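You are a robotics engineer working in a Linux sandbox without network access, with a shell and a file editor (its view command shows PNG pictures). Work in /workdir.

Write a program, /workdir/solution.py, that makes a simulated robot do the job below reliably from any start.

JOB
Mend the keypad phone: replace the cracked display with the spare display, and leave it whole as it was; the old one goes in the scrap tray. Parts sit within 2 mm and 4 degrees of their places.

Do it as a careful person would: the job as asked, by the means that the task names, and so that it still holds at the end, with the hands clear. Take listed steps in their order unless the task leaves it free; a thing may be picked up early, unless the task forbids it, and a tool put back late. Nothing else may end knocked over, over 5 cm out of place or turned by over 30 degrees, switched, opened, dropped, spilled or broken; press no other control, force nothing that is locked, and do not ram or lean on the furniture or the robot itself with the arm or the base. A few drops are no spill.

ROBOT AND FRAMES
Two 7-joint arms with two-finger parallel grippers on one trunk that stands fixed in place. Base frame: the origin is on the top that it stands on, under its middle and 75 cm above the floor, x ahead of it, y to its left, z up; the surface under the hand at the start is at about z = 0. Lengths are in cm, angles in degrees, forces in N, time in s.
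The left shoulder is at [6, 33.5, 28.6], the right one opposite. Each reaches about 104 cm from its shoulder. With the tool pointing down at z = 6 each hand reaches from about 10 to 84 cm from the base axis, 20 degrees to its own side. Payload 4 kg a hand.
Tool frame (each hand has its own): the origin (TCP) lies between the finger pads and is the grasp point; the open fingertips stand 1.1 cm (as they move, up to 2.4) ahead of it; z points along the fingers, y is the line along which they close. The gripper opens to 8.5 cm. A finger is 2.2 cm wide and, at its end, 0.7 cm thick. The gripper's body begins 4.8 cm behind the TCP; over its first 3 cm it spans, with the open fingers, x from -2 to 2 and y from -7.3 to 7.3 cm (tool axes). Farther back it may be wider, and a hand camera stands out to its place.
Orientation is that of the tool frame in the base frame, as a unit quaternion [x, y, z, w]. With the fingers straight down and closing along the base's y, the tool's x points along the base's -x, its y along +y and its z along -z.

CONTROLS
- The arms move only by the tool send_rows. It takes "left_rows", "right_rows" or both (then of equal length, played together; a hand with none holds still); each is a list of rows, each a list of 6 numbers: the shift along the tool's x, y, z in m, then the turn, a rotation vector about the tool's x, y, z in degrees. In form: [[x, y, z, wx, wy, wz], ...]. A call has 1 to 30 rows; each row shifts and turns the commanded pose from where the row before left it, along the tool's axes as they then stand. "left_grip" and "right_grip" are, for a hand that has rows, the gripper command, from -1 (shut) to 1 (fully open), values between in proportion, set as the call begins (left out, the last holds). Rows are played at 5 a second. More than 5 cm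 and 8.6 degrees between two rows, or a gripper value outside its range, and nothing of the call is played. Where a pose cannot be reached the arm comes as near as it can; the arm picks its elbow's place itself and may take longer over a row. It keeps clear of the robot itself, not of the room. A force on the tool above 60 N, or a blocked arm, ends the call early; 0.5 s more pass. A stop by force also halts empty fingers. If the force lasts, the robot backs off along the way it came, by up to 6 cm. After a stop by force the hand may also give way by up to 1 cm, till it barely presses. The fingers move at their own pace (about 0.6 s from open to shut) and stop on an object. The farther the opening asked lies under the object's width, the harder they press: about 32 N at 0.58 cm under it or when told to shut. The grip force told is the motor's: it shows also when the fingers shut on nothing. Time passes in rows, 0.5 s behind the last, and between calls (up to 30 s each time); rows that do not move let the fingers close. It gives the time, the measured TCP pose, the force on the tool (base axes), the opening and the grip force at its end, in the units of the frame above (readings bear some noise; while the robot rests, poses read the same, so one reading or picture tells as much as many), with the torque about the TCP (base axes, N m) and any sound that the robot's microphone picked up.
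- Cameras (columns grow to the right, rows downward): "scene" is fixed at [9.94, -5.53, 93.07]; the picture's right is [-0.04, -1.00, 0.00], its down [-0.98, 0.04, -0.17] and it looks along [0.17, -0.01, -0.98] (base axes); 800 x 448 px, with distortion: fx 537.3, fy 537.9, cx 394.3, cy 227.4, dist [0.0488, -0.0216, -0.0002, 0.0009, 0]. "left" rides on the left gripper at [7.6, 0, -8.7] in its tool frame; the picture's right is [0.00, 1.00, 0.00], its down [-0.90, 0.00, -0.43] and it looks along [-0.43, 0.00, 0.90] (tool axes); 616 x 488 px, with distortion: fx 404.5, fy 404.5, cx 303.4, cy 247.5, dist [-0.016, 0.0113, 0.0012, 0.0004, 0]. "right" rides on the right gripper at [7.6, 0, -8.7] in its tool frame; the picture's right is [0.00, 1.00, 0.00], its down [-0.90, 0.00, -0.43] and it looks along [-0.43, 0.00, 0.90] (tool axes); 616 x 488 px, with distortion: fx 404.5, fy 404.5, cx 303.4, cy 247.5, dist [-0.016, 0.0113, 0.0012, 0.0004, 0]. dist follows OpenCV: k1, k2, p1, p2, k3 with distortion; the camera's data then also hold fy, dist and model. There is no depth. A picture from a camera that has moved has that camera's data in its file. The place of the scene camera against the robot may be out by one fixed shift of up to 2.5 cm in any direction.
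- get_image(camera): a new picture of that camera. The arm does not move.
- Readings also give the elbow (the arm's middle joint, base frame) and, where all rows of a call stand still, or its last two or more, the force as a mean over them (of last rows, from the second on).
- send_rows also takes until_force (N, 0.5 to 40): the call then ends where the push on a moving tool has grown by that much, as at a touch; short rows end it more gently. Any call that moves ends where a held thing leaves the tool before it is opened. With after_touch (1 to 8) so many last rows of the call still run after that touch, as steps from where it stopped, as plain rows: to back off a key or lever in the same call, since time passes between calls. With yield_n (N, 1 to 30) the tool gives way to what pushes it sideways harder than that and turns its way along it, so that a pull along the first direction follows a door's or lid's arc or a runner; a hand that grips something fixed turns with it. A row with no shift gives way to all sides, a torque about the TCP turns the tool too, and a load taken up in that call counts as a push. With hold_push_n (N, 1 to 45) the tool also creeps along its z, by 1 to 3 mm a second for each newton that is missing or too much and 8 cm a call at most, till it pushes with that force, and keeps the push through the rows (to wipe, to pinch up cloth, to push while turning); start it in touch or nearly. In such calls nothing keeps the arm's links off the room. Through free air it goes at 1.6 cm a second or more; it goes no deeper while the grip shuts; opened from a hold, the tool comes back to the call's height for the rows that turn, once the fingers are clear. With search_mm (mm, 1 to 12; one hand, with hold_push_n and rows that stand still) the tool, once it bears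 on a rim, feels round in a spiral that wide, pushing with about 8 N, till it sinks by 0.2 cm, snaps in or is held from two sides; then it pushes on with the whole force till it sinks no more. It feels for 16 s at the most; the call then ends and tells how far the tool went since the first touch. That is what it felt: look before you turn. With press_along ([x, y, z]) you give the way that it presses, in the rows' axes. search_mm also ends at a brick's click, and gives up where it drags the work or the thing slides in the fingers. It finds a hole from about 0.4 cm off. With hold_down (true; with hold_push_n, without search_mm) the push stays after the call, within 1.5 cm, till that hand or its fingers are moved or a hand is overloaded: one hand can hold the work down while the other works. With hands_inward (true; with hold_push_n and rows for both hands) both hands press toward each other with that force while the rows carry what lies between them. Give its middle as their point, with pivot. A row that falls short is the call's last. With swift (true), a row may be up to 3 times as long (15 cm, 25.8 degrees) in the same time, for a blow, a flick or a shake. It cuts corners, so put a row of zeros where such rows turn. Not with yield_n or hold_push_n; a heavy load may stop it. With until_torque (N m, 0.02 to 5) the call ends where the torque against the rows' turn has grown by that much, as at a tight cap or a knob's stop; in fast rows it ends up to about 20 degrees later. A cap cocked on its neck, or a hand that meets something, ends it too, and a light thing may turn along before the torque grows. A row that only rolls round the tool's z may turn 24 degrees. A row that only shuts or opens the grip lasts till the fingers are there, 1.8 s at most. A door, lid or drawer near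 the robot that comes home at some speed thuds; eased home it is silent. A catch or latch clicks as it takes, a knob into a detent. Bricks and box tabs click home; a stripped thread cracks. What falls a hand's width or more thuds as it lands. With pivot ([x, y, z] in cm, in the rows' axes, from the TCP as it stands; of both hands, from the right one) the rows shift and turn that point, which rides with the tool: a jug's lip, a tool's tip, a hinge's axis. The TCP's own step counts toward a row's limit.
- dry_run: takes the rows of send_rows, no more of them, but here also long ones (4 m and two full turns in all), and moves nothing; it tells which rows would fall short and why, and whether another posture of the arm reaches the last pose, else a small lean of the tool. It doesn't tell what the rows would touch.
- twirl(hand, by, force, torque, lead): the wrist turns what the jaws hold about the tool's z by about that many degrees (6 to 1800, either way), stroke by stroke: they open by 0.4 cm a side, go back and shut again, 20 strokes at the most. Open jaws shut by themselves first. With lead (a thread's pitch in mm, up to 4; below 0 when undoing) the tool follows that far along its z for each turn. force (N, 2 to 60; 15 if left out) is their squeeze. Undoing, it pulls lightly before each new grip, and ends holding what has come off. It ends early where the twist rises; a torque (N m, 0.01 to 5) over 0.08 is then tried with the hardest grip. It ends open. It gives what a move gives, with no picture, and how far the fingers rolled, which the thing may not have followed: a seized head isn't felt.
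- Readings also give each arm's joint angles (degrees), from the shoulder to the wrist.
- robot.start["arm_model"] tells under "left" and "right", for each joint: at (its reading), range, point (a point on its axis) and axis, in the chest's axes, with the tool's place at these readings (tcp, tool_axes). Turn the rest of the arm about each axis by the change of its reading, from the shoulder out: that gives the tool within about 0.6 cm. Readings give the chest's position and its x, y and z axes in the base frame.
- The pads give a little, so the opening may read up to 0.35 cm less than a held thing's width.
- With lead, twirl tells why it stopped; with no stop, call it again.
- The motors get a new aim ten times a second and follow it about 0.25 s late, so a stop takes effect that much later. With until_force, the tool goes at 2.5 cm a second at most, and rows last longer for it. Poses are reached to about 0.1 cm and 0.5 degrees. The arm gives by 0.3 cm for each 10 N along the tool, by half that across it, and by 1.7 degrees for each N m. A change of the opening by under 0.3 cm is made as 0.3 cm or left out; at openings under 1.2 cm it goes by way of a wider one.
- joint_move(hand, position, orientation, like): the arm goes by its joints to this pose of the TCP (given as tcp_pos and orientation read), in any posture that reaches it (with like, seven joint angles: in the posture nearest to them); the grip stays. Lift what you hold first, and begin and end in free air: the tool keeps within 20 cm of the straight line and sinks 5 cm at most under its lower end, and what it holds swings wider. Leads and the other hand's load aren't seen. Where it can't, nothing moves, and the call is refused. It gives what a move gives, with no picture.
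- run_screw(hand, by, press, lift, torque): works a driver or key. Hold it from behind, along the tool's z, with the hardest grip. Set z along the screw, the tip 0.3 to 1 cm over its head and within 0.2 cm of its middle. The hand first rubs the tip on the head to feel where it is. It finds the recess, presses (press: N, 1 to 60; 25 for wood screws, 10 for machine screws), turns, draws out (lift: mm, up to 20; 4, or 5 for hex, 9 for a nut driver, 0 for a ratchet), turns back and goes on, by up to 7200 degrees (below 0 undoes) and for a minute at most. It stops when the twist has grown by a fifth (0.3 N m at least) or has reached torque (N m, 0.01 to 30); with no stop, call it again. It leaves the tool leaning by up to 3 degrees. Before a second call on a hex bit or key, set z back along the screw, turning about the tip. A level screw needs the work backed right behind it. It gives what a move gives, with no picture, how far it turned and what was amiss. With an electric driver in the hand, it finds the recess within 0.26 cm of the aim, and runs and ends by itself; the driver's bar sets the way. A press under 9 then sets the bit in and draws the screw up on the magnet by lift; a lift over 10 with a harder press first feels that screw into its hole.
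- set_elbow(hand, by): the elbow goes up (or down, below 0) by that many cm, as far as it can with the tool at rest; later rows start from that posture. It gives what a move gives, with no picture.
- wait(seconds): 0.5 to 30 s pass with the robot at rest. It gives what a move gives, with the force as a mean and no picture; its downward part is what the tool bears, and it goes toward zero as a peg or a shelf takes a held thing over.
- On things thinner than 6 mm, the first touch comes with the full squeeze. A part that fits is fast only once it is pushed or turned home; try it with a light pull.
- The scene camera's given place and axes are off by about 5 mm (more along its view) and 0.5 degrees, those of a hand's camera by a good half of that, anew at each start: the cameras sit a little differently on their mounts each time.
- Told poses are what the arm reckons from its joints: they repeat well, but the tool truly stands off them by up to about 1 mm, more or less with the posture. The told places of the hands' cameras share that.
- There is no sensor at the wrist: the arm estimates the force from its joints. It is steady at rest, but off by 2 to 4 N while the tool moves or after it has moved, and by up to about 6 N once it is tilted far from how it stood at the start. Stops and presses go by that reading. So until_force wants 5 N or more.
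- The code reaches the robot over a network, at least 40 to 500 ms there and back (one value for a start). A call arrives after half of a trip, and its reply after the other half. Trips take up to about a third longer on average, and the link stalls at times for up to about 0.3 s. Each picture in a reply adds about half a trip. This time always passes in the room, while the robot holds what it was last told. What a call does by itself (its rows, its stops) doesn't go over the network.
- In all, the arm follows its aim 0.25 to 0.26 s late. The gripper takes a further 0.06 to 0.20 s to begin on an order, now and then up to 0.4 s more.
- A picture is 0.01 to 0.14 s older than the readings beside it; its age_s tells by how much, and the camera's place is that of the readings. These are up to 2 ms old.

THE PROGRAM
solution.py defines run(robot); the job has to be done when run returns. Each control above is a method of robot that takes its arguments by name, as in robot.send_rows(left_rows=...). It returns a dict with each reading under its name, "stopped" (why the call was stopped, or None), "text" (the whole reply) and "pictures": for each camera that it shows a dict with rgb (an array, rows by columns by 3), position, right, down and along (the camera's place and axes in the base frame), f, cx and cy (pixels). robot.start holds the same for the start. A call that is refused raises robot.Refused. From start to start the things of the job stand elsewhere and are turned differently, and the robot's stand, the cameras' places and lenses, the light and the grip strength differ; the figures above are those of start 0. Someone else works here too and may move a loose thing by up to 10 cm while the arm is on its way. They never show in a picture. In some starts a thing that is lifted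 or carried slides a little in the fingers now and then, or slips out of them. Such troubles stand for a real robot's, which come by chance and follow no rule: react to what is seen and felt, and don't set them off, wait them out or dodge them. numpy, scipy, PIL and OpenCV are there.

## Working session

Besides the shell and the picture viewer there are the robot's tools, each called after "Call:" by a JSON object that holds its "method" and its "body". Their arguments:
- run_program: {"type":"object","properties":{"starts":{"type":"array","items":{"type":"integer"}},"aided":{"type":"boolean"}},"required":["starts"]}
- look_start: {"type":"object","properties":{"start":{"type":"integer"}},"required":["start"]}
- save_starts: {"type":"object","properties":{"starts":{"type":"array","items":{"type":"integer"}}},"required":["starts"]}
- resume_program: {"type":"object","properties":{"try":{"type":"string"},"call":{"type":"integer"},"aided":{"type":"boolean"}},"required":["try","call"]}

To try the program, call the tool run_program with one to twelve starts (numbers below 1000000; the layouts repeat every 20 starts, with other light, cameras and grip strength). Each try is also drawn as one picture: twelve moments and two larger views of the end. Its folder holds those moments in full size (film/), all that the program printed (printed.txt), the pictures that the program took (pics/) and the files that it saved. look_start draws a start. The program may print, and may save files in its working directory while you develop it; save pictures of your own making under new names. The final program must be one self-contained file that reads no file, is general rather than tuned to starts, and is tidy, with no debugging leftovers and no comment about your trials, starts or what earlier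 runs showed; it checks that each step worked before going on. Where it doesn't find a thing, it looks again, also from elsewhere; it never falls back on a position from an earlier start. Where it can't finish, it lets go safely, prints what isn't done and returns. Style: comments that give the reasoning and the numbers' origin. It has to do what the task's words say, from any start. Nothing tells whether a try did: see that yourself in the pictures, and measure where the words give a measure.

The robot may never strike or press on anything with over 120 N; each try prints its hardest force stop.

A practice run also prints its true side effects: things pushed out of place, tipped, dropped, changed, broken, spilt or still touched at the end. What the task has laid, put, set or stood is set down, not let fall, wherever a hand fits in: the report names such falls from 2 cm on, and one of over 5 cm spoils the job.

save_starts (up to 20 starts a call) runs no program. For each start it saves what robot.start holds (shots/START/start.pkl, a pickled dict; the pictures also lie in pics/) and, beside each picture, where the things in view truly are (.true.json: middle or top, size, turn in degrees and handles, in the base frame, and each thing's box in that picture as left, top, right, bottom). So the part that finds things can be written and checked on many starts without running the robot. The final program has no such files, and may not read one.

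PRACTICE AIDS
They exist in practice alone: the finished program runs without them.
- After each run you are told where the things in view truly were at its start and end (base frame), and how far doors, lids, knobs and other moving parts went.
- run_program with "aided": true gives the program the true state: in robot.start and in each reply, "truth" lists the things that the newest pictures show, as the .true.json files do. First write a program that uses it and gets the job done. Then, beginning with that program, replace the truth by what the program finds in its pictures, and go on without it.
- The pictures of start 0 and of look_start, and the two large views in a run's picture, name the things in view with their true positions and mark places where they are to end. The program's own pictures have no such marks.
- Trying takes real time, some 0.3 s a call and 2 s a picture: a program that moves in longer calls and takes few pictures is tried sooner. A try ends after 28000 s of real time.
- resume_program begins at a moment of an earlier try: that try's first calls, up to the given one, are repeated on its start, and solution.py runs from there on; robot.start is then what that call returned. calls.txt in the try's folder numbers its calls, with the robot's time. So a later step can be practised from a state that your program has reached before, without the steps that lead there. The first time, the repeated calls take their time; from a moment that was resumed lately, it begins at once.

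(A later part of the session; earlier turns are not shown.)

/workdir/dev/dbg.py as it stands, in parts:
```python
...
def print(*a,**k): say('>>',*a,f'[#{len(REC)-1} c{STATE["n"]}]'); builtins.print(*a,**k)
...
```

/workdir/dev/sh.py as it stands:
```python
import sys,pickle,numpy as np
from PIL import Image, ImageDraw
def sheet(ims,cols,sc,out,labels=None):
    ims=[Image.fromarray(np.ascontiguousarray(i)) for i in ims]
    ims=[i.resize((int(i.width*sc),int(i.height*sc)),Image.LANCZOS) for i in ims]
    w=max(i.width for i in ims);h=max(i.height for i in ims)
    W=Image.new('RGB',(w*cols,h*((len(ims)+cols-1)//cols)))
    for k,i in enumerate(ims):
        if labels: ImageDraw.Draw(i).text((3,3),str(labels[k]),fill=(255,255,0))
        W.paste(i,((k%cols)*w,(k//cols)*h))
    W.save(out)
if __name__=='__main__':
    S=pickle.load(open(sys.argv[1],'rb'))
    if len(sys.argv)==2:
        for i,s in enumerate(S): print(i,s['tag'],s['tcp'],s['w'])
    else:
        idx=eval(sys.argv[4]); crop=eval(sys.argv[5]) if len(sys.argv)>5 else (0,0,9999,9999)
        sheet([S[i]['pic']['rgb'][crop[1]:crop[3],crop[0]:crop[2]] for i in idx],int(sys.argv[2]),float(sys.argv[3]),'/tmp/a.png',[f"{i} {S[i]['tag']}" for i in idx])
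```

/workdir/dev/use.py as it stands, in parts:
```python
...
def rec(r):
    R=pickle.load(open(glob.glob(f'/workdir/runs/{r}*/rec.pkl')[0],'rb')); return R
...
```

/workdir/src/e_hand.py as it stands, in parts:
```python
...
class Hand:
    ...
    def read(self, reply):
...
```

View /tmp/a.png

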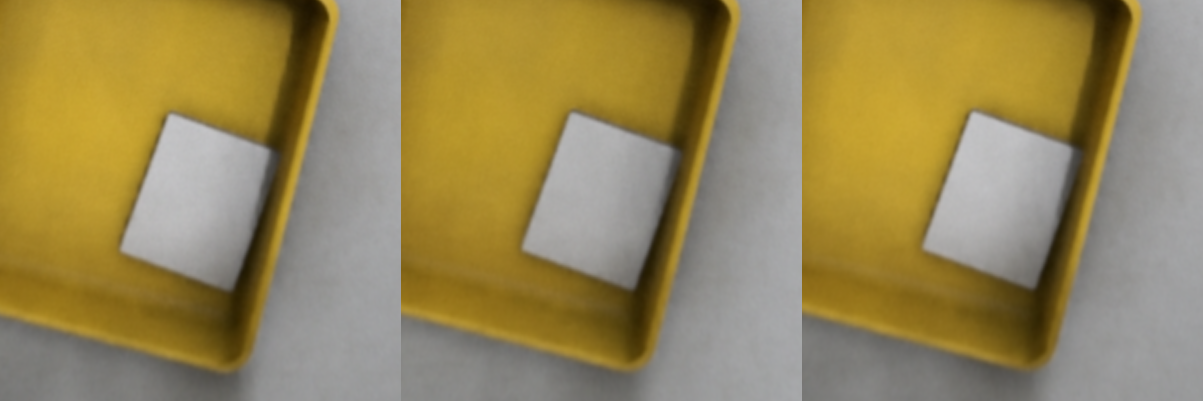

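Call:
{"method": "run_program", "body": {"starts": [100,101,102,103,104,105,106,107,108,109,110,111], "aided": true}}

```text
start 100: the program ran to its end; ended at 236 s after 192 calls; force stops 0; side effects: none; picture: runs/032_start100/film.png
truly, at the start (base frame, cm): spare display middle [26.5, 11.3, 1.3], turned -86.0 degrees; keypad middle [26.2, -5.0, 2.3], turned -90.0 degrees; display bezel middle [31.3, -5.0, 2.2], turned -90.0 degrees; phone cover middle [28.8, -5.0, 2.2], turned -90.0 degrees; cracked display middle [31.5, -5.0, 2.2], turned -90.0 degrees; scrap top [27.6, -21.6, 0.4], turned -90.0 degrees; parts mat middle [31.6, 16.2, 0.6], turned -86.0 degrees; leaflet middle [57.3, -4.9, 13.3], turned -97.0 degrees; keypad phone middle [28.8, -5.0, 1.5], turned -90.0 degrees; scrap tray middle [27.6, -21.6, 1.1], turned -90.0 degrees; shield can middle [44.5, 47.2, 1.2], turned -90.0 degrees
truly, at the end (base frame, cm): spare display middle [31.5, -5.0, 2.2], turned -90.0 degrees; keypad middle [26.2, -5.0, 2.3], turned -90.0 degrees; display bezel middle [31.2, -5.0, 2.2], turned -90.0 degrees; phone cover middle [28.8, -5.0, 2.2], turned -90.0 degrees; cracked display middle [27.8, -21.6, 0.6], turned -124.0 degrees; scrap top [27.6, -21.6, 0.4], turned -90.0 degrees; parts mat middle [31.6, 16.2, 0.6], turned -86.0 degrees; keypad phone middle [28.8, -5.0, 1.5], turned -90.0 degrees; leaflet middle [57.3, -4.9, 13.3], turned -97.0 degrees; scrap tray middle [27.6, -21.6, 1.1], turned -90.0 degrees
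The phone is whole again with the spare display, and the cracked one is in the scrap tray.
END calls 192 pictures 56 t 236.4

start 101: the program ran to its end; ended at 465 s after 358 calls; force stops 0; side effects: none; picture: runs/032_start101/film.png
truly, at the start (base frame, cm): spare display middle [21.8, 12.2, 1.3], turned -85.0 degrees; keypad middle [26.2, -5.0, 2.3], turned -90.0 degrees; display bezel middle [31.3, -5.0, 2.2], turned -90.0 degrees; phone cover middle [28.8, -5.0, 2.2], turned -90.0 degrees; cracked display middle [31.5, -5.0, 2.2], turned -90.0 degrees; scrap top [25.2, -22.2, 0.4], turned -66.0 degrees; leaflet middle [55.9, -4.3, 13.3], turned -85.0 degrees; scrap tray middle [25.2, -22.2, 1.1], turned -66.0 degrees; keypad phone middle [28.8, -5.0, 1.5], turned -90.0 degrees; parts mat middle [26.9, 17.1, 0.6], turned -85.0 degrees
truly, at the end (base frame, cm): spare display middle [31.6, -5.0, 2.2], turned -90.0 degrees; keypad middle [26.3, -5.0, 2.3], turned -90.0 degrees; display bezel middle [31.3, -5.0, 2.2], turned -90.0 degrees; phone cover middle [28.8, -5.0, 2.2], turned -90.0 degrees; cracked display middle [25.3, -22.3, 0.6], turned -126.0 degrees; scrap top [25.2, -22.2, 0.4], turned -66.0 degrees; parts mat middle [26.9, 17.1, 0.6], turned -85.0 degrees; keypad phone middle [28.8, -5.0, 1.5], turned -90.0 degrees; leaflet middle [55.9, -4.3, 13.3], turned -85.0 degrees; scrap tray middle [25.2, -22.2, 1.1], turned -66.0 degrees
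fit the spare display: the spare display slipped out of the fingers
fit the spare display: the fingers closed badly on the spare display
fit the spare display: the fingers closed badly on the spare display
fit the spare display: the spare display needs a new grip
fit the keypad: the keypad needs a new grip
fit the keypad: the keypad slipped out of the fingers
fit the keypad: the keypad needs a new grip
fit the keypad: the keypad slipped out of the fingers
fit the keypad: the keypad needs a new grip
fit the cover: the cover needs a new grip
The phone is whole again with the spare display, and the cracked one is in the scrap tray.
END calls 358 pictures 94 t 464.6

start 102: the program ran to its end; ended at 258 s after 200 calls; force stops 0; side effects: none; picture: runs/032_start102/film.png
truly, at the start (base frame, cm): spare display middle [33.1, 9.1, 1.3], turned -69.0 degrees; keypad middle [26.2, -5.0, 2.3], turned -90.0 degrees; display bezel middle [31.3, -5.0, 2.2], turned -90.0 degrees; phone cover middle [28.8, -5.0, 2.2], turned -90.0 degrees; cracked display middle [31.5, -5.0, 2.2], turned -90.0 degrees; scrap top [23.1, -17.0, 0.4], turned -87.0 degrees; parts mat middle [36.6, 15.3, 0.6], turned -69.0 degrees; leaflet middle [60.5, -11.3, 13.3], turned -91.0 degrees; keypad phone middle [28.8, -5.0, 1.5], turned -90.0 degrees; scrap tray middle [23.1, -17.0, 1.1], turned -87.0 degrees
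truly, at the end (base frame, cm): spare display middle [31.5, -5.0, 2.2], turned -90.0 degrees; keypad middle [26.2, -5.0, 2.3], turned -90.0 degrees; display bezel middle [31.3, -5.0, 2.2], turned -90.0 degrees; phone cover middle [28.8, -5.0, 2.2], turned -90.0 degrees; cracked display middle [23.1, -17.0, 0.6], turned -126.0 degrees; scrap top [23.1, -17.0, 0.4], turned -87.0 degrees; parts mat middle [36.6, 15.3, 0.6], turned -69.0 degrees; keypad phone middle [28.8, -5.0, 1.5], turned -90.0 degrees; scrap tray middle [23.1, -17.0, 1.1], turned -87.0 degrees; leaflet middle [60.5, -11.3, 13.3], turned -91.0 degrees
take off the bezel: the bezel slipped out of the fingers
The phone is whole again with the spare display, and the cracked one is in the scrap tray.
END calls 200 pictures 57 t 258.3

start 103: the program ran to its end; ended at 240 s after 184 calls; force stops 0; side effects: none; picture: runs/032_start103/film.png
truly, at the start (base frame, cm): spare display middle [24.4, 11.6, 1.3], turned -93.0 degrees; keypad middle [26.2, -5.0, 2.3], turned -90.0 degrees; display bezel middle [31.3, -5.0, 2.2], turned -90.0 degrees; phone cover middle [28.8, -5.0, 2.2], turned -90.0 degrees; cracked display middle [31.5, -5.0, 2.2], turned -90.0 degrees; scrap top [17.2, -18.3, 0.4], turned -65.0 degrees; leaflet middle [55.1, -7.4, 13.3], turned -90.0 degrees; parts mat middle [30.1, 15.8, 0.6], turned -93.0 degrees; keypad phone middle [28.8, -5.0, 1.5], turned -90.0 degrees; scrap tray middle [17.2, -18.3, 1.1], turned -65.0 degrees
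truly, at the end (base frame, cm): spare display middle [31.5, -5.0, 2.2], turned -90.0 degrees; keypad middle [26.2, -5.1, 2.4], turned -90.0 degrees; display bezel middle [31.3, -5.0, 2.2], turned -90.0 degrees; phone cover middle [28.8, -5.0, 2.2], turned -89.0 degrees; cracked display middle [17.2, -18.4, 0.6], turned -129.0 degrees; scrap top [17.2, -18.3, 0.4], turned -65.0 degrees; parts mat middle [30.1, 15.8, 0.6], turned -93.0 degrees; keypad phone middle [28.8, -5.0, 1.5], turned -90.0 degrees; leaflet middle [55.1, -7.4, 13.3], turned -90.0 degrees; scrap tray middle [17.2, -18.3, 1.1], turned -65.0 degrees
The phone is whole again with the spare display, and the cracked one is in the scrap tray.
END calls 184 pictures 53 t 239.6

start 104: the program ran to its end; ended at 322 s after 193 calls; force stops 0; side effects: none; picture: runs/032_start104/film.png
truly, at the start (base frame, cm): spare display middle [19.0, 9.1, 1.3], turned -90.0 degrees; keypad middle [26.2, -5.0, 2.3], turned -90.0 degrees; display bezel middle [31.3, -5.0, 2.2], turned -90.0 degrees; phone cover middle [28.8, -5.0, 2.2], turned -90.0 degrees; cracked display middle [31.5, -5.0, 2.2], turned -90.0 degrees; scrap top [21.2, -19.0, 0.4], turned -103.0 degrees; leaflet middle [57.6, 1.8, 13.3], turned -90.0 degrees; parts mat middle [24.5, 13.6, 0.6], turned -90.0 degrees; keypad phone middle [28.8, -5.0, 1.5], turned -90.0 degrees; scrap tray middle [21.2, -19.0, 1.1], turned -103.0 degrees
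truly, at the end (base frame, cm): spare display middle [31.5, -5.0, 2.2], turned -90.0 degrees; keypad middle [26.3, -5.0, 2.3], turned -90.0 degrees; display bezel middle [31.3, -5.0, 2.2], turned -90.0 degrees; phone cover middle [28.8, -5.0, 2.2], turned -90.0 degrees; cracked display middle [21.4, -19.0, 0.6], turned -127.0 degrees; scrap top [21.2, -19.0, 0.4], turned -103.0 degrees; parts mat middle [24.5, 13.6, 0.6], turned -90.0 degrees; keypad phone middle [28.8, -5.0, 1.5], turned -90.0 degrees; leaflet middle [57.6, 1.8, 13.3], turned -90.0 degrees; scrap tray middle [21.2, -19.0, 1.1], turned -103.0 degrees
fit the spare display: the fingers closed badly on the spare display
The phone is whole again with the spare display, and the cracked one is in the scrap tray.
END calls 193 pictures 55 t 322.2

start 105: the program ran to its end; ended at 279 s after 203 calls; force stops 0; side effects: none; picture: runs/032_start105/film.png
truly, at the start (base frame, cm): spare display middle [20.8, 6.7, 1.3], turned -73.0 degrees; keypad middle [26.2, -5.0, 2.3], turned -90.0 degrees; display bezel middle [31.3, -5.0, 2.2], turned -90.0 degrees; phone cover middle [28.8, -5.0, 2.2], turned -90.0 degrees; cracked display middle [31.5, -5.0, 2.2], turned -90.0 degrees; scrap top [36.4, -19.7, 0.4], turned -91.0 degrees; scrap tray middle [36.4, -19.7, 1.1], turned -91.0 degrees; leaflet middle [55.9, -7.6, 13.3], turned -88.0 degrees; parts mat middle [24.8, 12.6, 0.6], turned -73.0 degrees; keypad phone middle [28.8, -5.0, 1.5], turned -90.0 degrees
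truly, at the end (base frame, cm): spare display middle [31.6, -5.0, 2.2], turned -90.0 degrees; keypad middle [26.3, -5.0, 2.3], turned -90.0 degrees; display bezel middle [31.3, -5.0, 2.2], turned -90.0 degrees; phone cover middle [28.8, -5.0, 2.2], turned -90.0 degrees; cracked display middle [36.5, -19.7, 0.6], turned -120.0 degrees; scrap top [36.4, -19.7, 0.4], turned -91.0 degrees; parts mat middle [24.8, 12.6, 0.6], turned -73.0 degrees; keypad phone middle [28.8, -5.0, 1.5], turned -90.0 degrees; leaflet middle [55.9, -7.6, 13.3], turned -88.0 degrees; scrap tray middle [36.4, -19.7, 1.1], turned -91.0 degrees
fit the spare display: the spare display is not down on its seat
The phone is whole again with the spare display, and the cracked one is in the scrap tray.
END calls 203 pictures 60 t 278.4

start 106: the program ran to its end; ended at 275 s after 186 calls; force stops 0; side effects: none; picture: runs/032_start106/film.png
truly, at the start (base frame, cm): spare display middle [20.4, 11.8, 1.3], turned -115.0 degrees; keypad middle [21.2, -5.0, 2.3], turned -90.0 degrees; display bezel middle [26.3, -5.0, 2.2], turned -90.0 degrees; phone cover middle [23.8, -5.0, 2.2], turned -90.0 degrees; cracked display middle [26.5, -5.0, 2.2], turned -90.0 degrees; scrap top [23.3, -16.3, 0.4], turned 104.0 degrees; leaflet middle [53.6, -1.7, 13.3], turned -86.0 degrees; parts mat middle [27.3, 13.5, 0.6], turned -115.0 degrees; scrap tray middle [23.3, -16.3, 1.1], turned 104.0 degrees; keypad phone middle [23.8, -5.0, 1.5], turned -90.0 degrees
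truly, at the end (base frame, cm): spare display middle [26.5, -5.0, 2.2], turned -90.0 degrees; keypad middle [21.2, -5.0, 2.3], turned -90.0 degrees; display bezel middle [26.2, -5.0, 2.2], turned -90.0 degrees; phone cover middle [23.8, -5.0, 2.2], turned -90.0 degrees; cracked display middle [23.3, -16.4, 0.6], turned -126.0 degrees; scrap top [23.3, -16.3, 0.4], turned 104.0 degrees; parts mat middle [27.3, 13.5, 0.6], turned -115.0 degrees; keypad phone middle [23.8, -5.0, 1.5], turned -90.0 degrees; leaflet middle [53.6, -1.7, 13.3], turned -86.0 degrees; scrap tray middle [23.3, -16.3, 1.1], turned 104.0 degrees
The phone is whole again with the spare display, and the cracked one is in the scrap tray.
END calls 186 pictures 53 t 274.5

start 107: the program ran to its end; ended at 234 s after 196 calls; force stops 0; side effects: none; picture: runs/032_start107/film.png
truly, at the start (base frame, cm): spare display middle [25.3, 6.3, 1.3], turned -92.0 degrees; keypad middle [26.2, -5.0, 2.3], turned -90.0 degrees; display bezel middle [31.3, -5.0, 2.2], turned -90.0 degrees; phone cover middle [28.8, -5.0, 2.2], turned -90.0 degrees; cracked display middle [31.5, -5.0, 2.2], turned -90.0 degrees; scrap top [21.5, -19.6, 0.4], turned -55.0 degrees; leaflet middle [56.7, -7.2, 13.3], turned -84.0 degrees; parts mat middle [30.9, 10.7, 0.6], turned -92.0 degrees; keypad phone middle [28.8, -5.0, 1.5], turned -90.0 degrees; scrap tray middle [21.5, -19.6, 1.1], turned -55.0 degrees
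truly, at the end (base frame, cm): spare display middle [31.5, -5.0, 2.2], turned -90.0 degrees; keypad middle [26.3, -5.0, 2.3], turned -90.0 degrees; display bezel middle [31.3, -5.0, 2.2], turned -90.0 degrees; phone cover middle [28.8, -5.0, 2.2], turned -90.0 degrees; cracked display middle [21.6, -19.7, 0.6], turned -127.0 degrees; scrap top [21.5, -19.6, 0.4], turned -55.0 degrees; parts mat middle [30.9, 10.6, 0.6], turned -92.0 degrees; keypad phone middle [28.8, -5.0, 1.5], turned -90.0 degrees; leaflet middle [56.7, -7.2, 13.3], turned -84.0 degrees; scrap tray middle [21.5, -19.6, 1.1], turned -55.0 degrees
take off the keypad: the keypad slipped out of the fingers
The phone is whole again with the spare display, and the cracked one is in the scrap tray.
END calls 196 pictures 57 t 233.5

start 108: the program ran to its end; ended at 246 s after 192 calls; force stops 0; side effects: none; picture: runs/032_start108/film.png
truly, at the start (base frame, cm): spare display middle [11.8, 9.7, 1.3], turned -101.0 degrees; keypad middle [21.2, -5.0, 2.3], turned -90.0 degrees; display bezel middle [26.3, -5.0, 2.2], turned -90.0 degrees; phone cover middle [23.8, -5.0, 2.2], turned -90.0 degrees; cracked display middle [26.5, -5.0, 2.2], turned -90.0 degrees; scrap top [28.4, -26.2, 0.4], turned -70.0 degrees; leaflet middle [52.8, 0.1, 13.3], turned -90.0 degrees; parts mat middle [18.1, 13.1, 0.6], turned -101.0 degrees; scrap tray middle [28.4, -26.2, 1.1], turned -70.0 degrees
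truly, at the end (base frame, cm): spare display middle [26.5, -5.0, 2.2], turned -90.0 degrees; keypad middle [21.3, -5.0, 2.3], turned -90.0 degrees; display bezel middle [26.3, -5.0, 2.2], turned -90.0 degrees; phone cover middle [23.8, -5.0, 2.2], turned -90.0 degrees; cracked display middle [28.4, -26.2, 0.6], turned -125.0 degrees; scrap top [28.4, -26.2, 0.4], turned -70.0 degrees; parts mat middle [18.1, 13.1, 0.6], turned -101.0 degrees; keypad phone middle [23.8, -5.0, 1.5], turned -90.0 degrees; leaflet middle [52.8, 0.1, 13.3], turned -90.0 degrees
The phone is whole again with the spare display, and the cracked one is in the scrap tray.
END calls 192 pictures 57 t 245.8

start 109: the program ran to its end; ended at 948 s after 352 calls; force stops 0; side effects: none; picture: runs/032_start109/film.png
truly, at the start (base frame, cm): spare display middle [19.7, 5.2, 1.3], turned -86.0 degrees; keypad middle [26.2, -5.0, 2.3], turned -90.0 degrees; display bezel middle [31.3, -5.0, 2.2], turned -90.0 degrees; phone cover middle [28.8, -5.0, 2.2], turned -90.0 degrees; cracked display middle [31.5, -5.0, 2.2], turned -90.0 degrees; scrap top [22.9, -24.6, 0.4], turned -97.0 degrees; leaflet middle [55.3, -13.6, 13.3], turned -93.0 degrees; parts mat middle [24.9, 10.0, 0.6], turned -86.0 degrees; keypad phone middle [28.8, -5.0, 1.5], turned -90.0 degrees; scrap tray middle [22.9, -24.6, 1.1], turned -97.0 degrees
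truly, at the end (base frame, cm): spare display middle [19.8, 5.0, 1.3], turned -85.0 degrees; keypad middle [29.9, 3.7, 1.4], turned -87.0 degrees; display bezel middle [18.0, 10.6, 0.5], turned -86.0 degrees; phone cover middle [27.8, 15.4, 1.4], turned -86.0 degrees; cracked display middle [25.4, -16.7, 0.2], turned 120.0 degrees; scrap top [22.9, -24.7, 0.4], turned -97.0 degrees; parts mat middle [24.9, 10.0, 0.6], turned -86.0 degrees; keypad phone middle [28.8, -5.0, 1.5], turned -90.0 degrees; leaflet middle [55.3, -13.6, 13.3], turned -93.0 degrees; scrap tray middle [22.9, -24.7, 1.1], turned -97.0 degrees
put the cracked display in the scrap tray: the cracked display slipped out of the fingers
put the cracked display in the scrap tray: the cracked display slipped out of the fingers
put the cracked display in the scrap tray: the cracked display is nowhere to be seen
put the cracked display in the scrap tray: the cracked display is nowhere to be seen
put the cracked display in the scrap tray: the cracked display is nowhere to be seen
put the cracked display in the scrap tray: the cracked display is nowhere to be seen
put the cracked display in the scrap tray: the cracked display is nowhere to be seen
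put the cracked display in the scrap tray: the cracked display is nowhere to be seen
put the cracked display in the scrap tray: the cracked display is nowhere to be seen
put the cracked display in the scrap tray: the cracked display is nowhere to be seen
put the cracked display in the scrap tray: the cracked display is nowhere to be seen
put the cracked display in the scrap tray: the cracked display is nowhere to be seen
Not done: gave up trying to put the cracked display in the scrap tray.
Not in the phone: spare display, bezel, keypad, cover
The cracked display is not in the scrap tray.
END calls 352 pictures 151 t 948.4

start 110: the program ran to its end; ended at 239 s after 194 calls; force stops 0; side effects: none; picture: runs/032_start110/film.png
truly, at the start (base frame, cm): spare display middle [19.6, 14.8, 1.3], turned -121.0 degrees; keypad middle [26.2, -5.0, 2.3], turned -90.0 degrees; display bezel middle [31.3, -5.0, 2.2], turned -90.0 degrees; phone cover middle [28.8, -5.0, 2.2], turned -90.0 degrees; cracked display middle [31.5, -5.0, 2.2], turned -90.0 degrees; scrap top [34.1, -21.2, 0.4], turned -109.0 degrees; leaflet middle [57.2, -12.4, 13.3], turned -94.0 degrees; scrap tray middle [34.1, -21.2, 1.1], turned -109.0 degrees; keypad phone middle [28.8, -5.0, 1.5], turned -90.0 degrees; parts mat middle [26.6, 15.8, 0.6], turned -121.0 degrees
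truly, at the end (base frame, cm): spare display middle [31.5, -5.0, 2.2], turned -90.0 degrees; keypad middle [26.2, -5.0, 2.3], turned -90.0 degrees; display bezel middle [31.3, -5.0, 2.2], turned -90.0 degrees; phone cover middle [28.8, -5.0, 2.2], turned -90.0 degrees; cracked display middle [34.3, -21.3, 0.6], turned -121.0 degrees; scrap top [34.1, -21.2, 0.4], turned -109.0 degrees; parts mat middle [26.6, 15.8, 0.6], turned -121.0 degrees; keypad phone middle [28.8, -5.0, 1.5], turned -90.0 degrees; leaflet middle [57.2, -12.4, 13.3], turned -94.0 degrees; scrap tray middle [34.1, -21.2, 1.1], turned -109.0 degrees
The phone is whole again with the spare display, and the cracked one is in the scrap tray.
END calls 194 pictures 55 t 239.3

start 111: the program ran to its end; ended at 283 s after 208 calls; force stops 0; side effects: none; picture: runs/032_start111/film.png
truly, at the start (base frame, cm): spare display middle [17.6, 5.0, 1.3], turned -103.0 degrees; keypad middle [21.2, -10.0, 2.3], turned -90.0 degrees; display bezel middle [26.3, -10.0, 2.2], turned -90.0 degrees; phone cover middle [23.8, -10.0, 2.2], turned -90.0 degrees; cracked display middle [26.5, -10.0, 2.2], turned -90.0 degrees; scrap top [27.2, -23.9, 0.4], turned -115.0 degrees; leaflet middle [51.9, -1.1, 13.3], turned -91.0 degrees; scrap tray middle [27.2, -23.9, 1.1], turned -115.0 degrees; parts mat middle [23.9, 8.2, 0.6], turned -103.0 degrees; keypad phone middle [23.8, -10.0, 1.5], turned -90.0 degrees
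truly, at the end (base frame, cm): spare display middle [26.5, -10.0, 2.2], turned -90.0 degrees; keypad middle [21.2, -10.0, 2.3], turned -90.0 degrees; display bezel middle [26.2, -10.0, 2.2], turned -90.0 degrees; phone cover middle [23.8, -10.0, 2.2], turned -90.0 degrees; cracked display middle [27.3, -24.0, 0.6], turned -125.0 degrees; scrap top [27.2, -23.9, 0.4], turned -115.0 degrees; parts mat middle [23.9, 8.2, 0.6], turned -103.0 degrees; leaflet middle [51.9, -1.1, 13.3], turned -91.0 degrees; keypad phone middle [23.8, -10.0, 1.5], turned -90.0 degrees; scrap tray middle [27.2, -23.9, 1.1], turned -115.0 degrees
fit the keypad: the keypad is not down on its seat
The phone is whole again with the spare display, and the cracked one is in the scrap tray.
END calls 208 pictures 61 t 282.7
```

```bash
cd /workdir; grep -v "  mv " runs/032_start109/log.txt | sed -n '/STEP put the cracked/,$p' | head -50 | cut -c1-160; cat > /tmp/q.py <<'EOF'
exec(open('dev/use.py').read())
R=rec('032_start109')
for i in range(24,45):
    for t in R[i]['truth'] or []:
        if t['name']=='cracked display': print(i,t['centre'],t['yaw'],t['tilt'])
cv2.imwrite('/tmp/a.png',np.hstack([R[i]['pic']['rgb'] for i in (35,36)])[:,:,::-1])
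EOF
python3 /tmp/q.py
```

```text
STEP put the cracked display in the scrap tray [call 81 t 106.0]
    #23 c84 TRAY ['0.98/1.00', '0.43/0.80', '0.18/1.00']
    #24 c86 TRAY ['0.98/1.00', '0.46/0.81', '0.25/1.00']
  area in tray 0.0
    #25 c88 DISPLAY ['0.96/1.00', '0.96/1.00', '0.96/1.00']
  located cracked display [31.5   -4.975  2.368 -0.058  0.319  0.072] TRUE [31.5, -5.0, 2.2] 0 t0
    #25 c88 PHONE ['0.96/1.00', '0.96/1.00', '0.96/1.00']
  on phone [-0.029  0.026 -0.005 -0.064  0.301 -0.058] phone [28.849 -5.007  1.955  0.007  0.018  0.13 ]
  first heights [ 0.008  0.004 -0.015 -0.019]
  at grip 0 0 0.0 [-0.05   0.005 -0.032 -0.344 -0.    -0.157] False [-0.3 -1.5 -0.1]
  gripped 3.6 28.9 [ 0.3 -2.1  3.6]
    #26 c94 DISPLAY ['0.96/1.00', '0.96/1.00', '0.96/1.00']
  hold [-0.109 -0.001 -0.159 -0.11   0.482 -0.197] 3.6  TRUE [31.5, -5.0, 3.6] 0 t0
>> put the cracked display in the scrap tray: the cracked display slipped out of the fingers [#26 c95]
STEP put the cracked display in the scrap tray [call 95 t 123.6]
    #27 c98 TRAY ['0.98/1.00', '0.44/0.78', '0.16/1.00']
    #28 c100 TRAY ['0.98/1.00', '0.52/0.76', '0.16/1.00']
  area in tray 0.0
    #29 c102 DISPLAY ['0.84/1.00', '0.84/1.00', '0.48/1.00']
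    #30 c104 DISPLAY ['0.94/1.00', '0.94/1.00', '0.66/1.00']
  located cracked display [ 26.134 -18.102   0.427  -0.284   0.24   -7.523] TRUE [26.1, -18.1, 0.2] -7 t0
  at grip 1 0 0.12 [ 0.003 -0.037  0.152 -0.076  0.086  0.181] False [ 0.7 -0.6  0.7]
  gripped 4.41 29.2 [ 1.2 -0.6  3.7]
>> put the cracked display in the scrap tray: the cracked display slipped out of the fingers [#30 c110]
STEP put the cracked display in the scrap tray [call 110 t 144.3]
    #31 c113 TRAY ['0.98/1.00', '0.51/0.80', '0.14/1.00']
    #32 c115 TRAY ['0.98/1.00', '0.46/0.78', '0.16/1.00']
  area in tray 0.0
    #33 c117 DISPLAY ['0.23/0.87', '0.13/1.00', '0.11/1.00']
    #34 c119 DISPLAY ['0.45/0.97', '0.40/0.99', '0.35/0.97']
    #35 c121 DISPLAY ['0.61/1.00', '0.59/1.00', '0.58/1.00']
    #36 c123 DISPLAY ['0.60/1.00', '0.53/1.00', '0.52/1.00']
    #37 c125 DISPLAY ['0.35/1.00', '0.35/1.00', '0.34/1.00']
    #38 c127 DISPLAY ['0.50/1.00', '0.49/1.00', '0.48/1.00']
    #39 c129 DISPLAY ['0.54/1.00', '0.45/1.00', '0.40/1.00']
    #40 c131 DISPLAY ['0.25/1.00']
    #41 c133 DISPLAY ['0.65/1.00', '0.38/1.00', '0.38/1.00']
    #42 c135 DISPLAY []
>> put the cracked display in the scrap tray: the cracked display is nowhere to be seen [#42 c135]
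STEP take off the bezel [call 135 t 217.4]
STEP put the cracked display in the scrap tray [call 135 t 217.4]
    #43 c137 TRAY ['0.98/1.00', '0.44/0.80', '0.24/1.00']
    #44 c139 TRAY ['0.98/1.00', '0.50/0.77', '0.15/1.00']
  area in tray 0.0
    #45 c141 DISPLAY ['0.39/0.74', '0.37/0.71', '0.36/0.72']
    #46 c143 DISPLAY ['0.31/1.00', '0.31/1.00', '0.31/1.00']
    #47 c145 DISPLAY ['0.63/1.00', '0.59/1.00', '0.40/1.00']
    #48 c147 DISPLAY ['0.62/1.00', '0.55/1.00', '0.55/1.00']
    #49 c149 DISPLAY ['0.37/1.00', '0.35/1.00', '0.34/1.00']
    #50 c151 DISPLAY ['0.49/1.00', '0.48/1.00', '0.46/1.00']
24 [31.5, -5.0, 2.2] -90.0 0
25 [31.5, -5.0, 2.2] -90.0 0
26 [31.5, -5.0, 3.6] -90.0 0
27 [26.1, -18.1, 0.2] -97.0 0
28 [26.1, -18.1, 0.2] -97.0 0
29 [26.1, -18.1, 0.2] -97.0 0
30 [26.1, -18.1, 0.2] -97.0 0
31 [25.4, -16.7, 0.2] 120.0 180
32 [25.4, -16.7, 0.2] 120.0 180
33 [25.4, -16.7, 0.2] 120.0 180
34 [25.4, -16.7, 0.2] 120.0 180
35 [25.4, -16.7, 0.2] 120.0 180
36 [25.4, -16.7, 0.2] 120.0 180
37 [25.4, -16.7, 0.2] 120.0 180
38 [25.4, -16.7, 0.2] 120.0 180
39 [25.4, -16.7, 0.2] 120.0 180
40 [25.4, -16.7, 0.2] 120.0 180
41 [25.4, -16.7, 0.2] 120.0 180
42 [25.4, -16.7, 0.2] 120.0 180
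43 [25.4, -16.7, 0.2] 120.0 180
44 [25.4, -16.7, 0.2] 120.0 180
```

```bash
cd /workdir; grep -v "  mv " runs/032_start101/log.txt | grep -v "^    #" | sed -n '/STEP fit the spare/,$p' | grep -v "on phone" | cut -c1-130 | head -130
```

```text
STEP fit the spare display [call 104 t 135.8]
  located spare display [21.863 12.183  1.493  0.482  0.232  5.109] TRUE [21.8, 12.2, 1.3] 5 t0
  at grip 0 0 0.0 [ 0.027 -0.04  -0.027 -0.     0.    -0.279] False [ 0.1 -0.7  1.3]
  gripped 3.6 23.9 [-0.2 -0.5  1.3]
  hold [ 0.014 -0.001  0.117 -1.349  0.315  0.241] 3.6  TRUE [21.8, 12.2, 3.7] 5 t2
>> fit the spare display: the spare display slipped out of the fingers [#31 c113]
STEP fit the spare display [call 113 t 149.5]
    flat? [24.857  7.022  0.384  0.074 -0.028 -2.023] 0.84
    flat? [24.755  7.029  0.647  0.066  0.057 -2.409] 0.86
  located spare display [24.755  7.029  0.647  0.066  0.057 -2.409] TRUE [24.7, 7.0, 0.4] -2 t6
    flat? [24.844  7.007  0.37   0.115 -0.047 -2.824] 0.87
  located spare display [24.844  7.007  0.37   0.115 -0.047 -2.824] TRUE [24.7, 7.0, 0.4] -2 t6
  at grip 0 0 0.12 [ 0.053 -0.029 -0.15   0.12   0.226 -0.189] True [-1.1  0.5  1.9]
  gripped 2.91 1.6 [-1.4  1.5  7.4]
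>> fit the spare display: the fingers closed badly on the spare display [#34 c124]
STEP fit the spare display [call 124 t 164.8]
    flat? [24.869  6.706  0.382  0.071 -0.015 -2.901] 0.86
  located spare display [24.869  6.706  0.382  0.071 -0.015 -2.901] TRUE [24.7, 6.7, 0.4] -3 t5
  at grip 0 0 0.88 [ 0.057 -0.039 -0.158 -0.235 -0.223  0.307] True [-0.8 -1.   0.5]
  gripped 3.04 5.0 [-1.8  3.8  9.4]
>> fit the spare display: the fingers closed badly on the spare display [#35 c131]
STEP put the cracked display in the scrap tray [call 131 t 173.7]
  area in tray 16.04
STEP fit the spare display [call 136 t 178.9]
    flat? [24.892  6.639  0.372  0.118 -0.044 -4.293] 0.93
  located spare display [24.892  6.639  0.372  0.118 -0.044 -4.293] TRUE [24.8, 6.7, 0.4] -3 t5
  at grip 1 0 0.28 [ 0.081 -0.114 -0.143 -0.252 -0.234  0.003] True [0.8 0.1 1.1]
  gripped 4.4 23.8 [-0.8 -0.5  4. ]
  hold [ 0.007  0.13  -0.029  3.928  1.07  -0.241] 4.4  TRUE [24.9, 6.7, 3.8] -5 t4
  hold [ 0.009  0.126 -0.021  3.86   1.208 -0.138] 4.4  TRUE [28.8, 3.0, 3.6] 0 t1
  lowered True [-0.02   0.08  -0.109  0.097  0.191 -0.254] [0.7 0.  2. ]
  located spare display [28.792  2.966  0.36  -0.281  0.057  0.285] TRUE [28.7, 3.0, 0.2] 0 t0
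>> fit the spare display: the spare display needs a new grip [#41 c155]
STEP fit the spare display [call 155 t 206.2]
  located spare display [28.764  2.986  0.35   0.502 -0.046  0.347] TRUE [28.7, 3.0, 0.2] 0 t0
  at grip 0 0 0.16 [ 0.014  0.034  0.08  -0.     0.115 -0.111] False [-0.3  0.   2.3]
  gripped 3.6 25.7 [-0.5  0.4  5.6]
  hold [-0.008 -0.003 -0.     0.013 -0.004  0.345] 3.6  TRUE [28.7, 3.0, 3.5] 1 t0
  hold [-0.008 -0.002 -0.001 -0.035  0.092  0.313] 3.6  TRUE [31.5, -5.0, 3.5] 0 t0
  hold [-0.006 -0.002 -0.004 -0.048  0.083  0.288] 3.6  TRUE [31.5, -5.1, 2.8] 0 t0
  hold [-0.007 -0.002 -0.002 -0.032  0.108  0.308] 3.6  TRUE [31.6, -5.0, 2.3] 0 t0
  TOUCH spare display 0.04 [0.116 0.141 0.109 0.134] True
  located spare display [31.587 -5.005  2.315  0.056  0.37   0.135] TRUE [31.5, -5.0, 2.2] 0 t0
  CHECK spare display 0.013 [ 0.003  0.012 -0.009 -0.   ]
STEP fit the bezel [call 174 t 225.1]
  located bezel [31.597 16.605  1.357 -0.11  -0.201  4.749] TRUE [31.3, 16.6, 1.2] 4 t0
  at grip 0 0 0.16 [-0.02  -0.037  0.129  0.114  0.005 -0.295] False [-0.7  1.1  1.9]
  gripped 4.32 23.5 [-1.   2.2  7.1]
  hold [-0.047 -0.009  0.155  1.923  0.167 -0.224] 4.32  TRUE [31.2, 16.6, 3.7] 5 t2
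  hold [-0.042 -0.002  0.146  1.545  0.186 -0.403] 4.32  TRUE [31.2, -5.0, 3.7] 0 t0
  hold [-0.033 -0.006  0.141  1.722 -0.147 -0.266] 4.32  TRUE [31.3, -5.1, 2.9] 0 t0
  hold [-0.043 -0.008  0.156  1.824  0.106 -0.21 ] 4.32  TRUE [31.3, -5.0, 2.3] 0 t0
  TOUCH bezel 0.04 [0.128 0.144 0.109 0.126] True
  pushed [-0.001  0.032  0.106  0.567 -0.021 -0.275]
  located bezel [31.618 -4.951  2.454  0.109  0.196  0.199] TRUE [31.3, -5.0, 2.3] 0 t0
  CHECK bezel 0.031 [0.116 0.118 0.078 0.08 ]
    < heard: snap >
  pressed 24 [ 0.028 -0.122  0.03  -0.027 -0.187 -0.167]
  located bezel [31.572 -4.956  2.348  0.144 -0.011  0.086] TRUE [31.3, -5.0, 2.2] 0 t0
  CHECK bezel 0.009 [ 0.     0.005 -0.018 -0.013]
STEP fit the keypad [call 199 t 257.1]
  located keypad [32.039 10.869  1.716 -0.036 -0.023  4.765] TRUE [32.0, 10.8, 1.4] 5 t0
  at grip 0 0 0.16 [-0.007  0.071  0.165 -0.115 -0.005 -0.165] False [-1.3  1.   0.3]
  gripped 3.87 29.0 [-1.1  0.   2.3]
  hold [-0.01  -0.127  0.266  5.672  0.03  -0.064] 3.87  TRUE [32.0, 10.9, 3.8] 5 t6
  hold [-0.011 -0.125  0.268  5.701  0.026 -0.077] 3.87  TRUE [32.0, 11.0, 3.8] 5 t0
  lowered True [-0.032 -0.027 -0.142 -0.08   0.039 -0.017] [-0.3  1.5 -0.2]
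  located keypad [32.047 10.99   1.686 -0.045 -0.055  4.889] TRUE [32.1, 11.0, 1.4] 5 t0
>> fit the keypad: the keypad needs a new grip [#58 c217]
STEP fit the keypad [call 217 t 277.2]
  located keypad [32.098 11.007  1.717  0.03  -0.036  4.896] TRUE [32.1, 11.0, 1.4] 5 t0
  at grip 0 0 0.16 [0.007 0.013 0.186 0.11  0.119 0.31 ] False [-1.1 -0.6  0.7]
  gripped 3.68 20.4 [-2.7  0.1  6.5]
  hold [-0.013 -0.001  0.02   0.127 -0.204  0.284] 3.68  TRUE [32.1, 11.0, 3.6] 5 t0
>> fit the keypad: the keypad slipped out of the fingers [#60 c226]
STEP fit the keypad [call 226 t 288.2]
    flat? [28.084 -0.205  0.699  0.014 -0.045 10.433] 0.32
    flat? [27.948 -0.139  0.998  0.036 -0.136  7.613] 0.34
  located keypad [ 27.619  -0.188   1.6   -23.334   1.57    7.983] TRUE [27.6, -0.3, 1.3] 9 t23
  at grip 1 0 0.16 [ 0.003  0.017  0.217  0.037 -0.225 -0.015] False [-1.6  0.   0.1]
  gripped 4.77 30.0 [-1.2  1.1  2.9]
  hold [ 0.181 -0.002  0.295  1.339  5.396  0.143] 4.77  TRUE [27.7, -0.3, 4.8] 9 t24
  hold [0.179 0.002 0.292 1.04  5.515 0.191] 4.77  TRUE [32.0, 10.9, 3.8] 5 t0
  lowered True [ 0.077  0.011 -0.103  0.195  0.114  0.297] [-1.4 -0.3  1.9]
  located keypad [31.959 10.83   1.711 -0.154  0.037  4.61 ] TRUE [31.9, 10.8, 1.4] 4 t0
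>> fit the keypad: the keypad needs a new grip [#65 c248]
STEP fit the bezel [call 248 t 318.8]
  located bezel [31.591 -4.99   2.357  0.192  0.103  0.221] TRUE [31.3, -5.0, 2.2] 0 t0
  CHECK bezel 0.011 [-0.     0.006 -0.028 -0.022]
  pressed 24 [ 0.01  -0.018 -0.002  0.066 -0.087 -0.278]
  located bezel [31.586 -4.995  2.338  0.204  0.158  0.091] TRUE [31.3, -5.0, 2.2] 0 t0
  CHECK bezel 0.012 [ 0.005  0.014 -0.036 -0.028]
  pressed 32 [-0.069 -0.039  0.026  0.201 -0.109 -0.281]
  located bezel [31.621 -5.021  2.368  0.27  -0.042  0.011] TRUE [31.3, -5.0, 2.2] 0 t0
  CHECK bezel 0.013 [-0.005  0.006 -0.021 -0.01 ]
STEP fit the keypad [call 260 t 337.7]
  located keypad [31.985 10.805  1.726 -0.265 -0.083  4.661] TRUE [31.9, 10.8, 1.4] 4 t0
  at grip 0 0 0.16 [-0.009  0.054  0.224 -0.005  0.115 -0.383] False [-0.6 -0.6 -0.8]
  gripped 3.87 32.9 [-0.9 -1.1  2. ]
  hold [-0.03  -0.115  0.217  3.66   0.068 -0.242] 3.87  TRUE [31.9, 10.8, 3.8] 5 t3
>> fit the keypad: the keypad slipped out of the fingers [#70 c269]
STEP fit the keypad [call 269 t 349.7]
    flat? [28.999 -0.15   0.707 -0.     0.021  0.082] 0.26
    flat? [28.477 -0.222  0.995  0.031  0.007  0.053] 0.38
  located keypad [ 28.456  -0.13    1.51  -23.806  -0.084  -0.304] TRUE [28.4, -0.3, 1.2] -1 t24
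  at grip 1 0 0.16 [ 0.045  0.055  0.152  0.009 -0.233 -0.058] False [ 0.2  2.3 -0.3]
  gripped 4.45 20.1 [-0.6  2.6  6. ]
  hold [ 0.004  0.142 -0.009  0.734 -0.301 -0.077] 4.45  TRUE [28.4, -0.3, 4.5] -1 t24
  hold [ 0.005  0.155 -0.025  0.639 -0.041  0.029] 4.45  TRUE [32.1, 10.8, 3.6] 5 t0
  lowered True [-0.016  0.009 -0.07  -0.141 -0.16  -0.017] [-0.4  0.4  0.7]
  located keypad [32.052 10.894  1.726 -0.036  0.012  4.96 ] TRUE [32.0, 10.9, 1.4] 5 t0
>> fit the keypad: the keypad needs a new grip [#75 c291]
STEP fit the keypad [call 291 t 382.4]
  located keypad [32.067 10.924  1.738 -0.008 -0.093  4.986] TRUE [32.0, 10.9, 1.4] 5 t0
  at grip 0 0 0.16 [-0.04   0.073  0.137 -0.105 -0.234 -0.058] False [-0.1  1.1 -0.5]
  gripped 3.68 25.6 [-0.3  1.   0.7]
  hold [-0.035 -0.002  0.058  0.365  0.001  0.137] 3.68  TRUE [32.0, 11.0, 3.7] 5 t0
  hold [-0.034 -0.003  0.055  0.404  0.1    0.108] 3.68  TRUE [26.2, -5.0, 3.6] 0 t0
  hold [-0.033 -0.003  0.054  0.325 -0.1    0.1  ] 3.68  TRUE [26.3, -4.9, 3.0] 0 t0
  hold [-0.033 -0.003  0.051  0.385  0.153  0.098] 3.68  TRUE [26.3, -5.0, 2.4] 0 t0
  TOUCH keypad 0.045 [0.035 0.029 0.026 0.02 ] True
  located keypad [26.279 -4.934  2.676 -0.055  0.014 -0.163] TRUE [26.3, -4.9, 2.3] 0 t0
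  CHECK keypad 0.019 [0.026 0.028 0.013 0.015]
STEP fit the cover [call 310 t 402.3]
  located cover [29.732 22.684  1.744  0.32  -0.13   5.11 ] TRUE [29.7, 22.7, 1.4] 5 t0
  at grip 0 0 0.16 [-0.019  0.015  0.174 -0.239  0.219  0.067] False [-0.2 -0.7 -0.6]
  gripped 4.99 20.2 [-0.3 -0.5 -0.6]
  hold [-0.001  0.003  0.161 -0.116 -0.433  0.074] 4.99  TRUE [29.6, 22.7, 3.8] 5 t0
  hold [-0.    -0.001 -0.314  0.059  1.835  0.062] 4.88  TRUE [28.9, -5.0, 3.3] 0 t2
  hold [ 0.014  0.004 -0.357 -0.052  1.582  0.171] 4.88  TRUE [29.6, 22.6, 3.7] 5 t0
```

View /tmp/a.png

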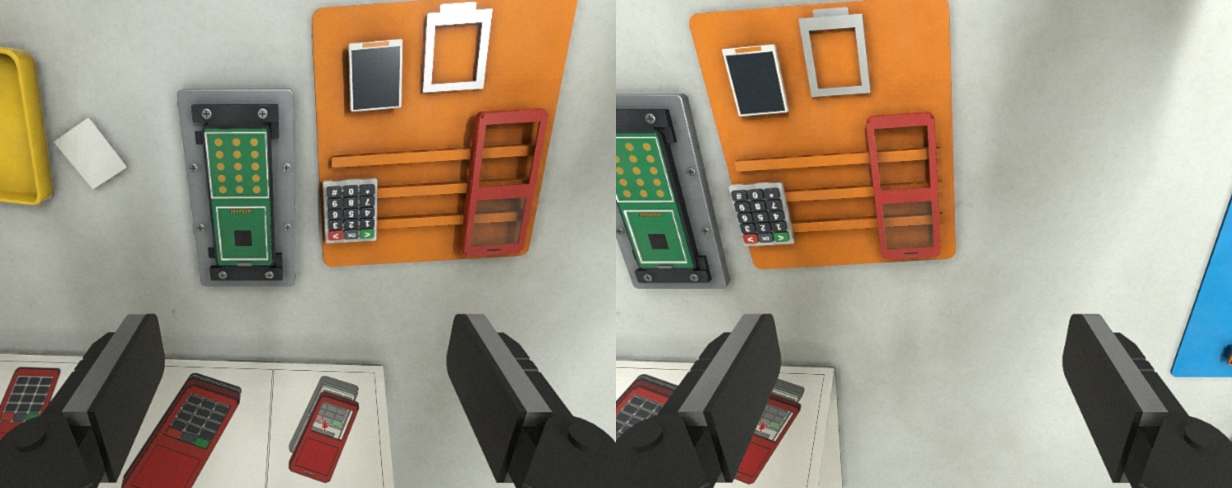

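```bash
cd /workdir; sed -n '/#30 c104/,/#31 c113/p' runs/032_start109/log.txt | cut -c1-170; sed -n '104,112p' runs/032_start109/calls.txt; grep -B1 -A2 "flat?" runs/032_start101/log.txt | grep -v "  mv" | head -24 | cut -c1-150; cat /tmp/x.py; ls runs/032_start109/film
```

```text
    #30 c104 DISPLAY ['0.94/1.00', '0.94/1.00', '0.66/1.00']
  located cracked display [ 26.134 -18.102   0.427  -0.284   0.24   -7.523] TRUE [26.1, -18.1, 0.2] -7 t0
      mv [  0.042  -0.177  -0.003  -0.058  -0.05  -91.309] err [-0.022 -0.004 -0.036 -0.237  0.097  0.019] [ 0.7 -1.1  0.7] 
      mv [ 0.005 -0.003  3.473  0.071 -0.029 -0.006] err [ 0.061  0.016  0.032 -0.237  0.097  0.181] [-0.3 -2.   0.7] 
      mv [-0.019 -0.006  0.93   0.071 -0.029 -0.054] err [ 0.003 -0.037  0.032 -0.076  0.086  0.181] [ 0.7 -0.6  0.7] 
  at grip 1 0 0.12 [ 0.003 -0.037  0.152 -0.076  0.086  0.181] False [ 0.7 -0.6  0.7]
  gripped 4.41 29.2 [ 1.2 -0.6  3.7]
      mv [ 0.  0. -1. -0.  0.  0.] err [0.01  0.033 0.042 0.033 0.136 0.127] [ 0.1  0.3 -0.3] 
>> put the cracked display in the scrap tray: the cracked display slipped out of the fingers [#30 c110]
STEP put the cracked display in the scrap tray [call 110 t 144.3]
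      mv [-0.046 -0.064 -4.702 -0.086 -0.075 -0.   ] err [ 0.044  0.024 -0.027  0.086  0.075  0.   ] [ 0.2 -0.7 -1.1] 
      mv [ 6.591  0.507 -0.06  -0.038 -0.125 82.296] err [-0.005 -0.024 -0.046  0.229 -0.115 -0.229] [ 0.3 -0.6 -0.2] 
    #31 c113 TRAY ['0.98/1.00', '0.51/0.80', '0.14/1.00']
104 133.6 s get_image
105 136.9 s send_rows
106 138.5 s send_rows
107 140.8 s send_rows
108 141.8 s send_rows
109 143.4 s send_rows
110 144.3 s send_rows
111 145.3 s send_rows
112 148.2 s send_rows
    #33 c118 DISPLAY ['0.97/1.00', '0.97/1.00', '0.97/1.00']
    flat? [24.857  7.022  0.384  0.074 -0.028 -2.023] 0.84
    flat? [24.755  7.029  0.647  0.066  0.057 -2.409] 0.86
  located spare display [24.755  7.029  0.647  0.066  0.057 -2.409] TRUE [24.7, 7.0, 0.4] -2 t6
    #34 c120 DISPLAY ['0.97/1.00', '0.97/1.00', '0.97/1.00']
    flat? [24.844  7.007  0.37   0.115 -0.047 -2.824] 0.87
  located spare display [24.844  7.007  0.37   0.115 -0.047 -2.824] TRUE [24.7, 7.0, 0.4] -2 t6
--
    #35 c127 DISPLAY ['0.97/1.00', '0.97/1.00', '0.06/1.00']
    flat? [24.869  6.706  0.382  0.071 -0.015 -2.901] 0.86
  located spare display [24.869  6.706  0.382  0.071 -0.015 -2.901] TRUE [24.7, 6.7, 0.4] -3 t5
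--
    #38 c138 DISPLAY ['0.97/1.00', '0.97/1.00', '0.97/1.00']
    flat? [24.892  6.639  0.372  0.118 -0.044 -4.293] 0.93
  located spare display [24.892  6.639  0.372  0.118 -0.044 -4.293] TRUE [24.8, 6.7, 0.4] -3 t5
--
    #62 c231 KEYPAD ['0.98/1.00', '0.98/1.00', '0.98/1.00']
    flat? [28.084 -0.205  0.699  0.014 -0.045 10.433] 0.32
    flat? [27.948 -0.139  0.998  0.036 -0.136  7.613] 0.34
  located keypad [ 27.619  -0.188   1.6   -23.334   1.57    7.983] TRUE [27.6, -0.3, 1.3] 9 t23
--
    #72 c274 KEYPAD ['0.98/1.00', '0.98/1.00', '0.98/1.00']
    flat? [28.999 -0.15   0.707 -0.     0.021  0.082] 0.26
    flat? [28.477 -0.222  0.995  0.031  0.007  0.053] 0.38

def P(x,y,z,yaw=0): return shift(x,y,z)@turn(z=yaw)
def _ready(self):
    if self.phone is not None: return
    self.phone=P(28.868,-5.007,1.93,-.09); self.mat=P(26.7,15.838,.146,-31.1); self.tray=P(34.199,-21.196,2.013,-19.27)
    self.spare.pose=P(19.7,14.81,1.35,-31.2)
    for p,T,h in((self.cover,P(32.163,18.604,1.748,-31.1),[0.018,0.016,0.059,0.056]),(self.keypad,P(27.172,7.773,1.727,-31.2),[-0.052,-0.071,-0.027,-0.045]),(self.bezel,P(30.175,12.728,1.362,-31.2),[0.03,0.031,0.045,0.046])):
        p.pose,p.sure,p.state,p.heights=T,True,'stowed',np.array(h)
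    c=self.cracked; c.pose=P(31.7,-11,.4); c.state='astray'; self.spare.heights=c.heights=np.array([-0.034,-0.037,-0.018,-0.021])
    self.cover.misses=1; self.spare.misses=1
Job.get_ready=_ready
_run2=run
def run(robot):
    robot.start['pictures']=dict(robot.start.get('pictures') or {},**robot.get_image(camera='left')['pictures'],**robot.get_image(camera='right')['pictures'])
    _run2(robot)
00_0s.png
01_41s.png
02_64s.png
03_101s.png
04_144s.png
05_195s.png
06_292s.png
07_382s.png
08_537s.png
09_759s.png
10_845s.png
11_948s.png
```

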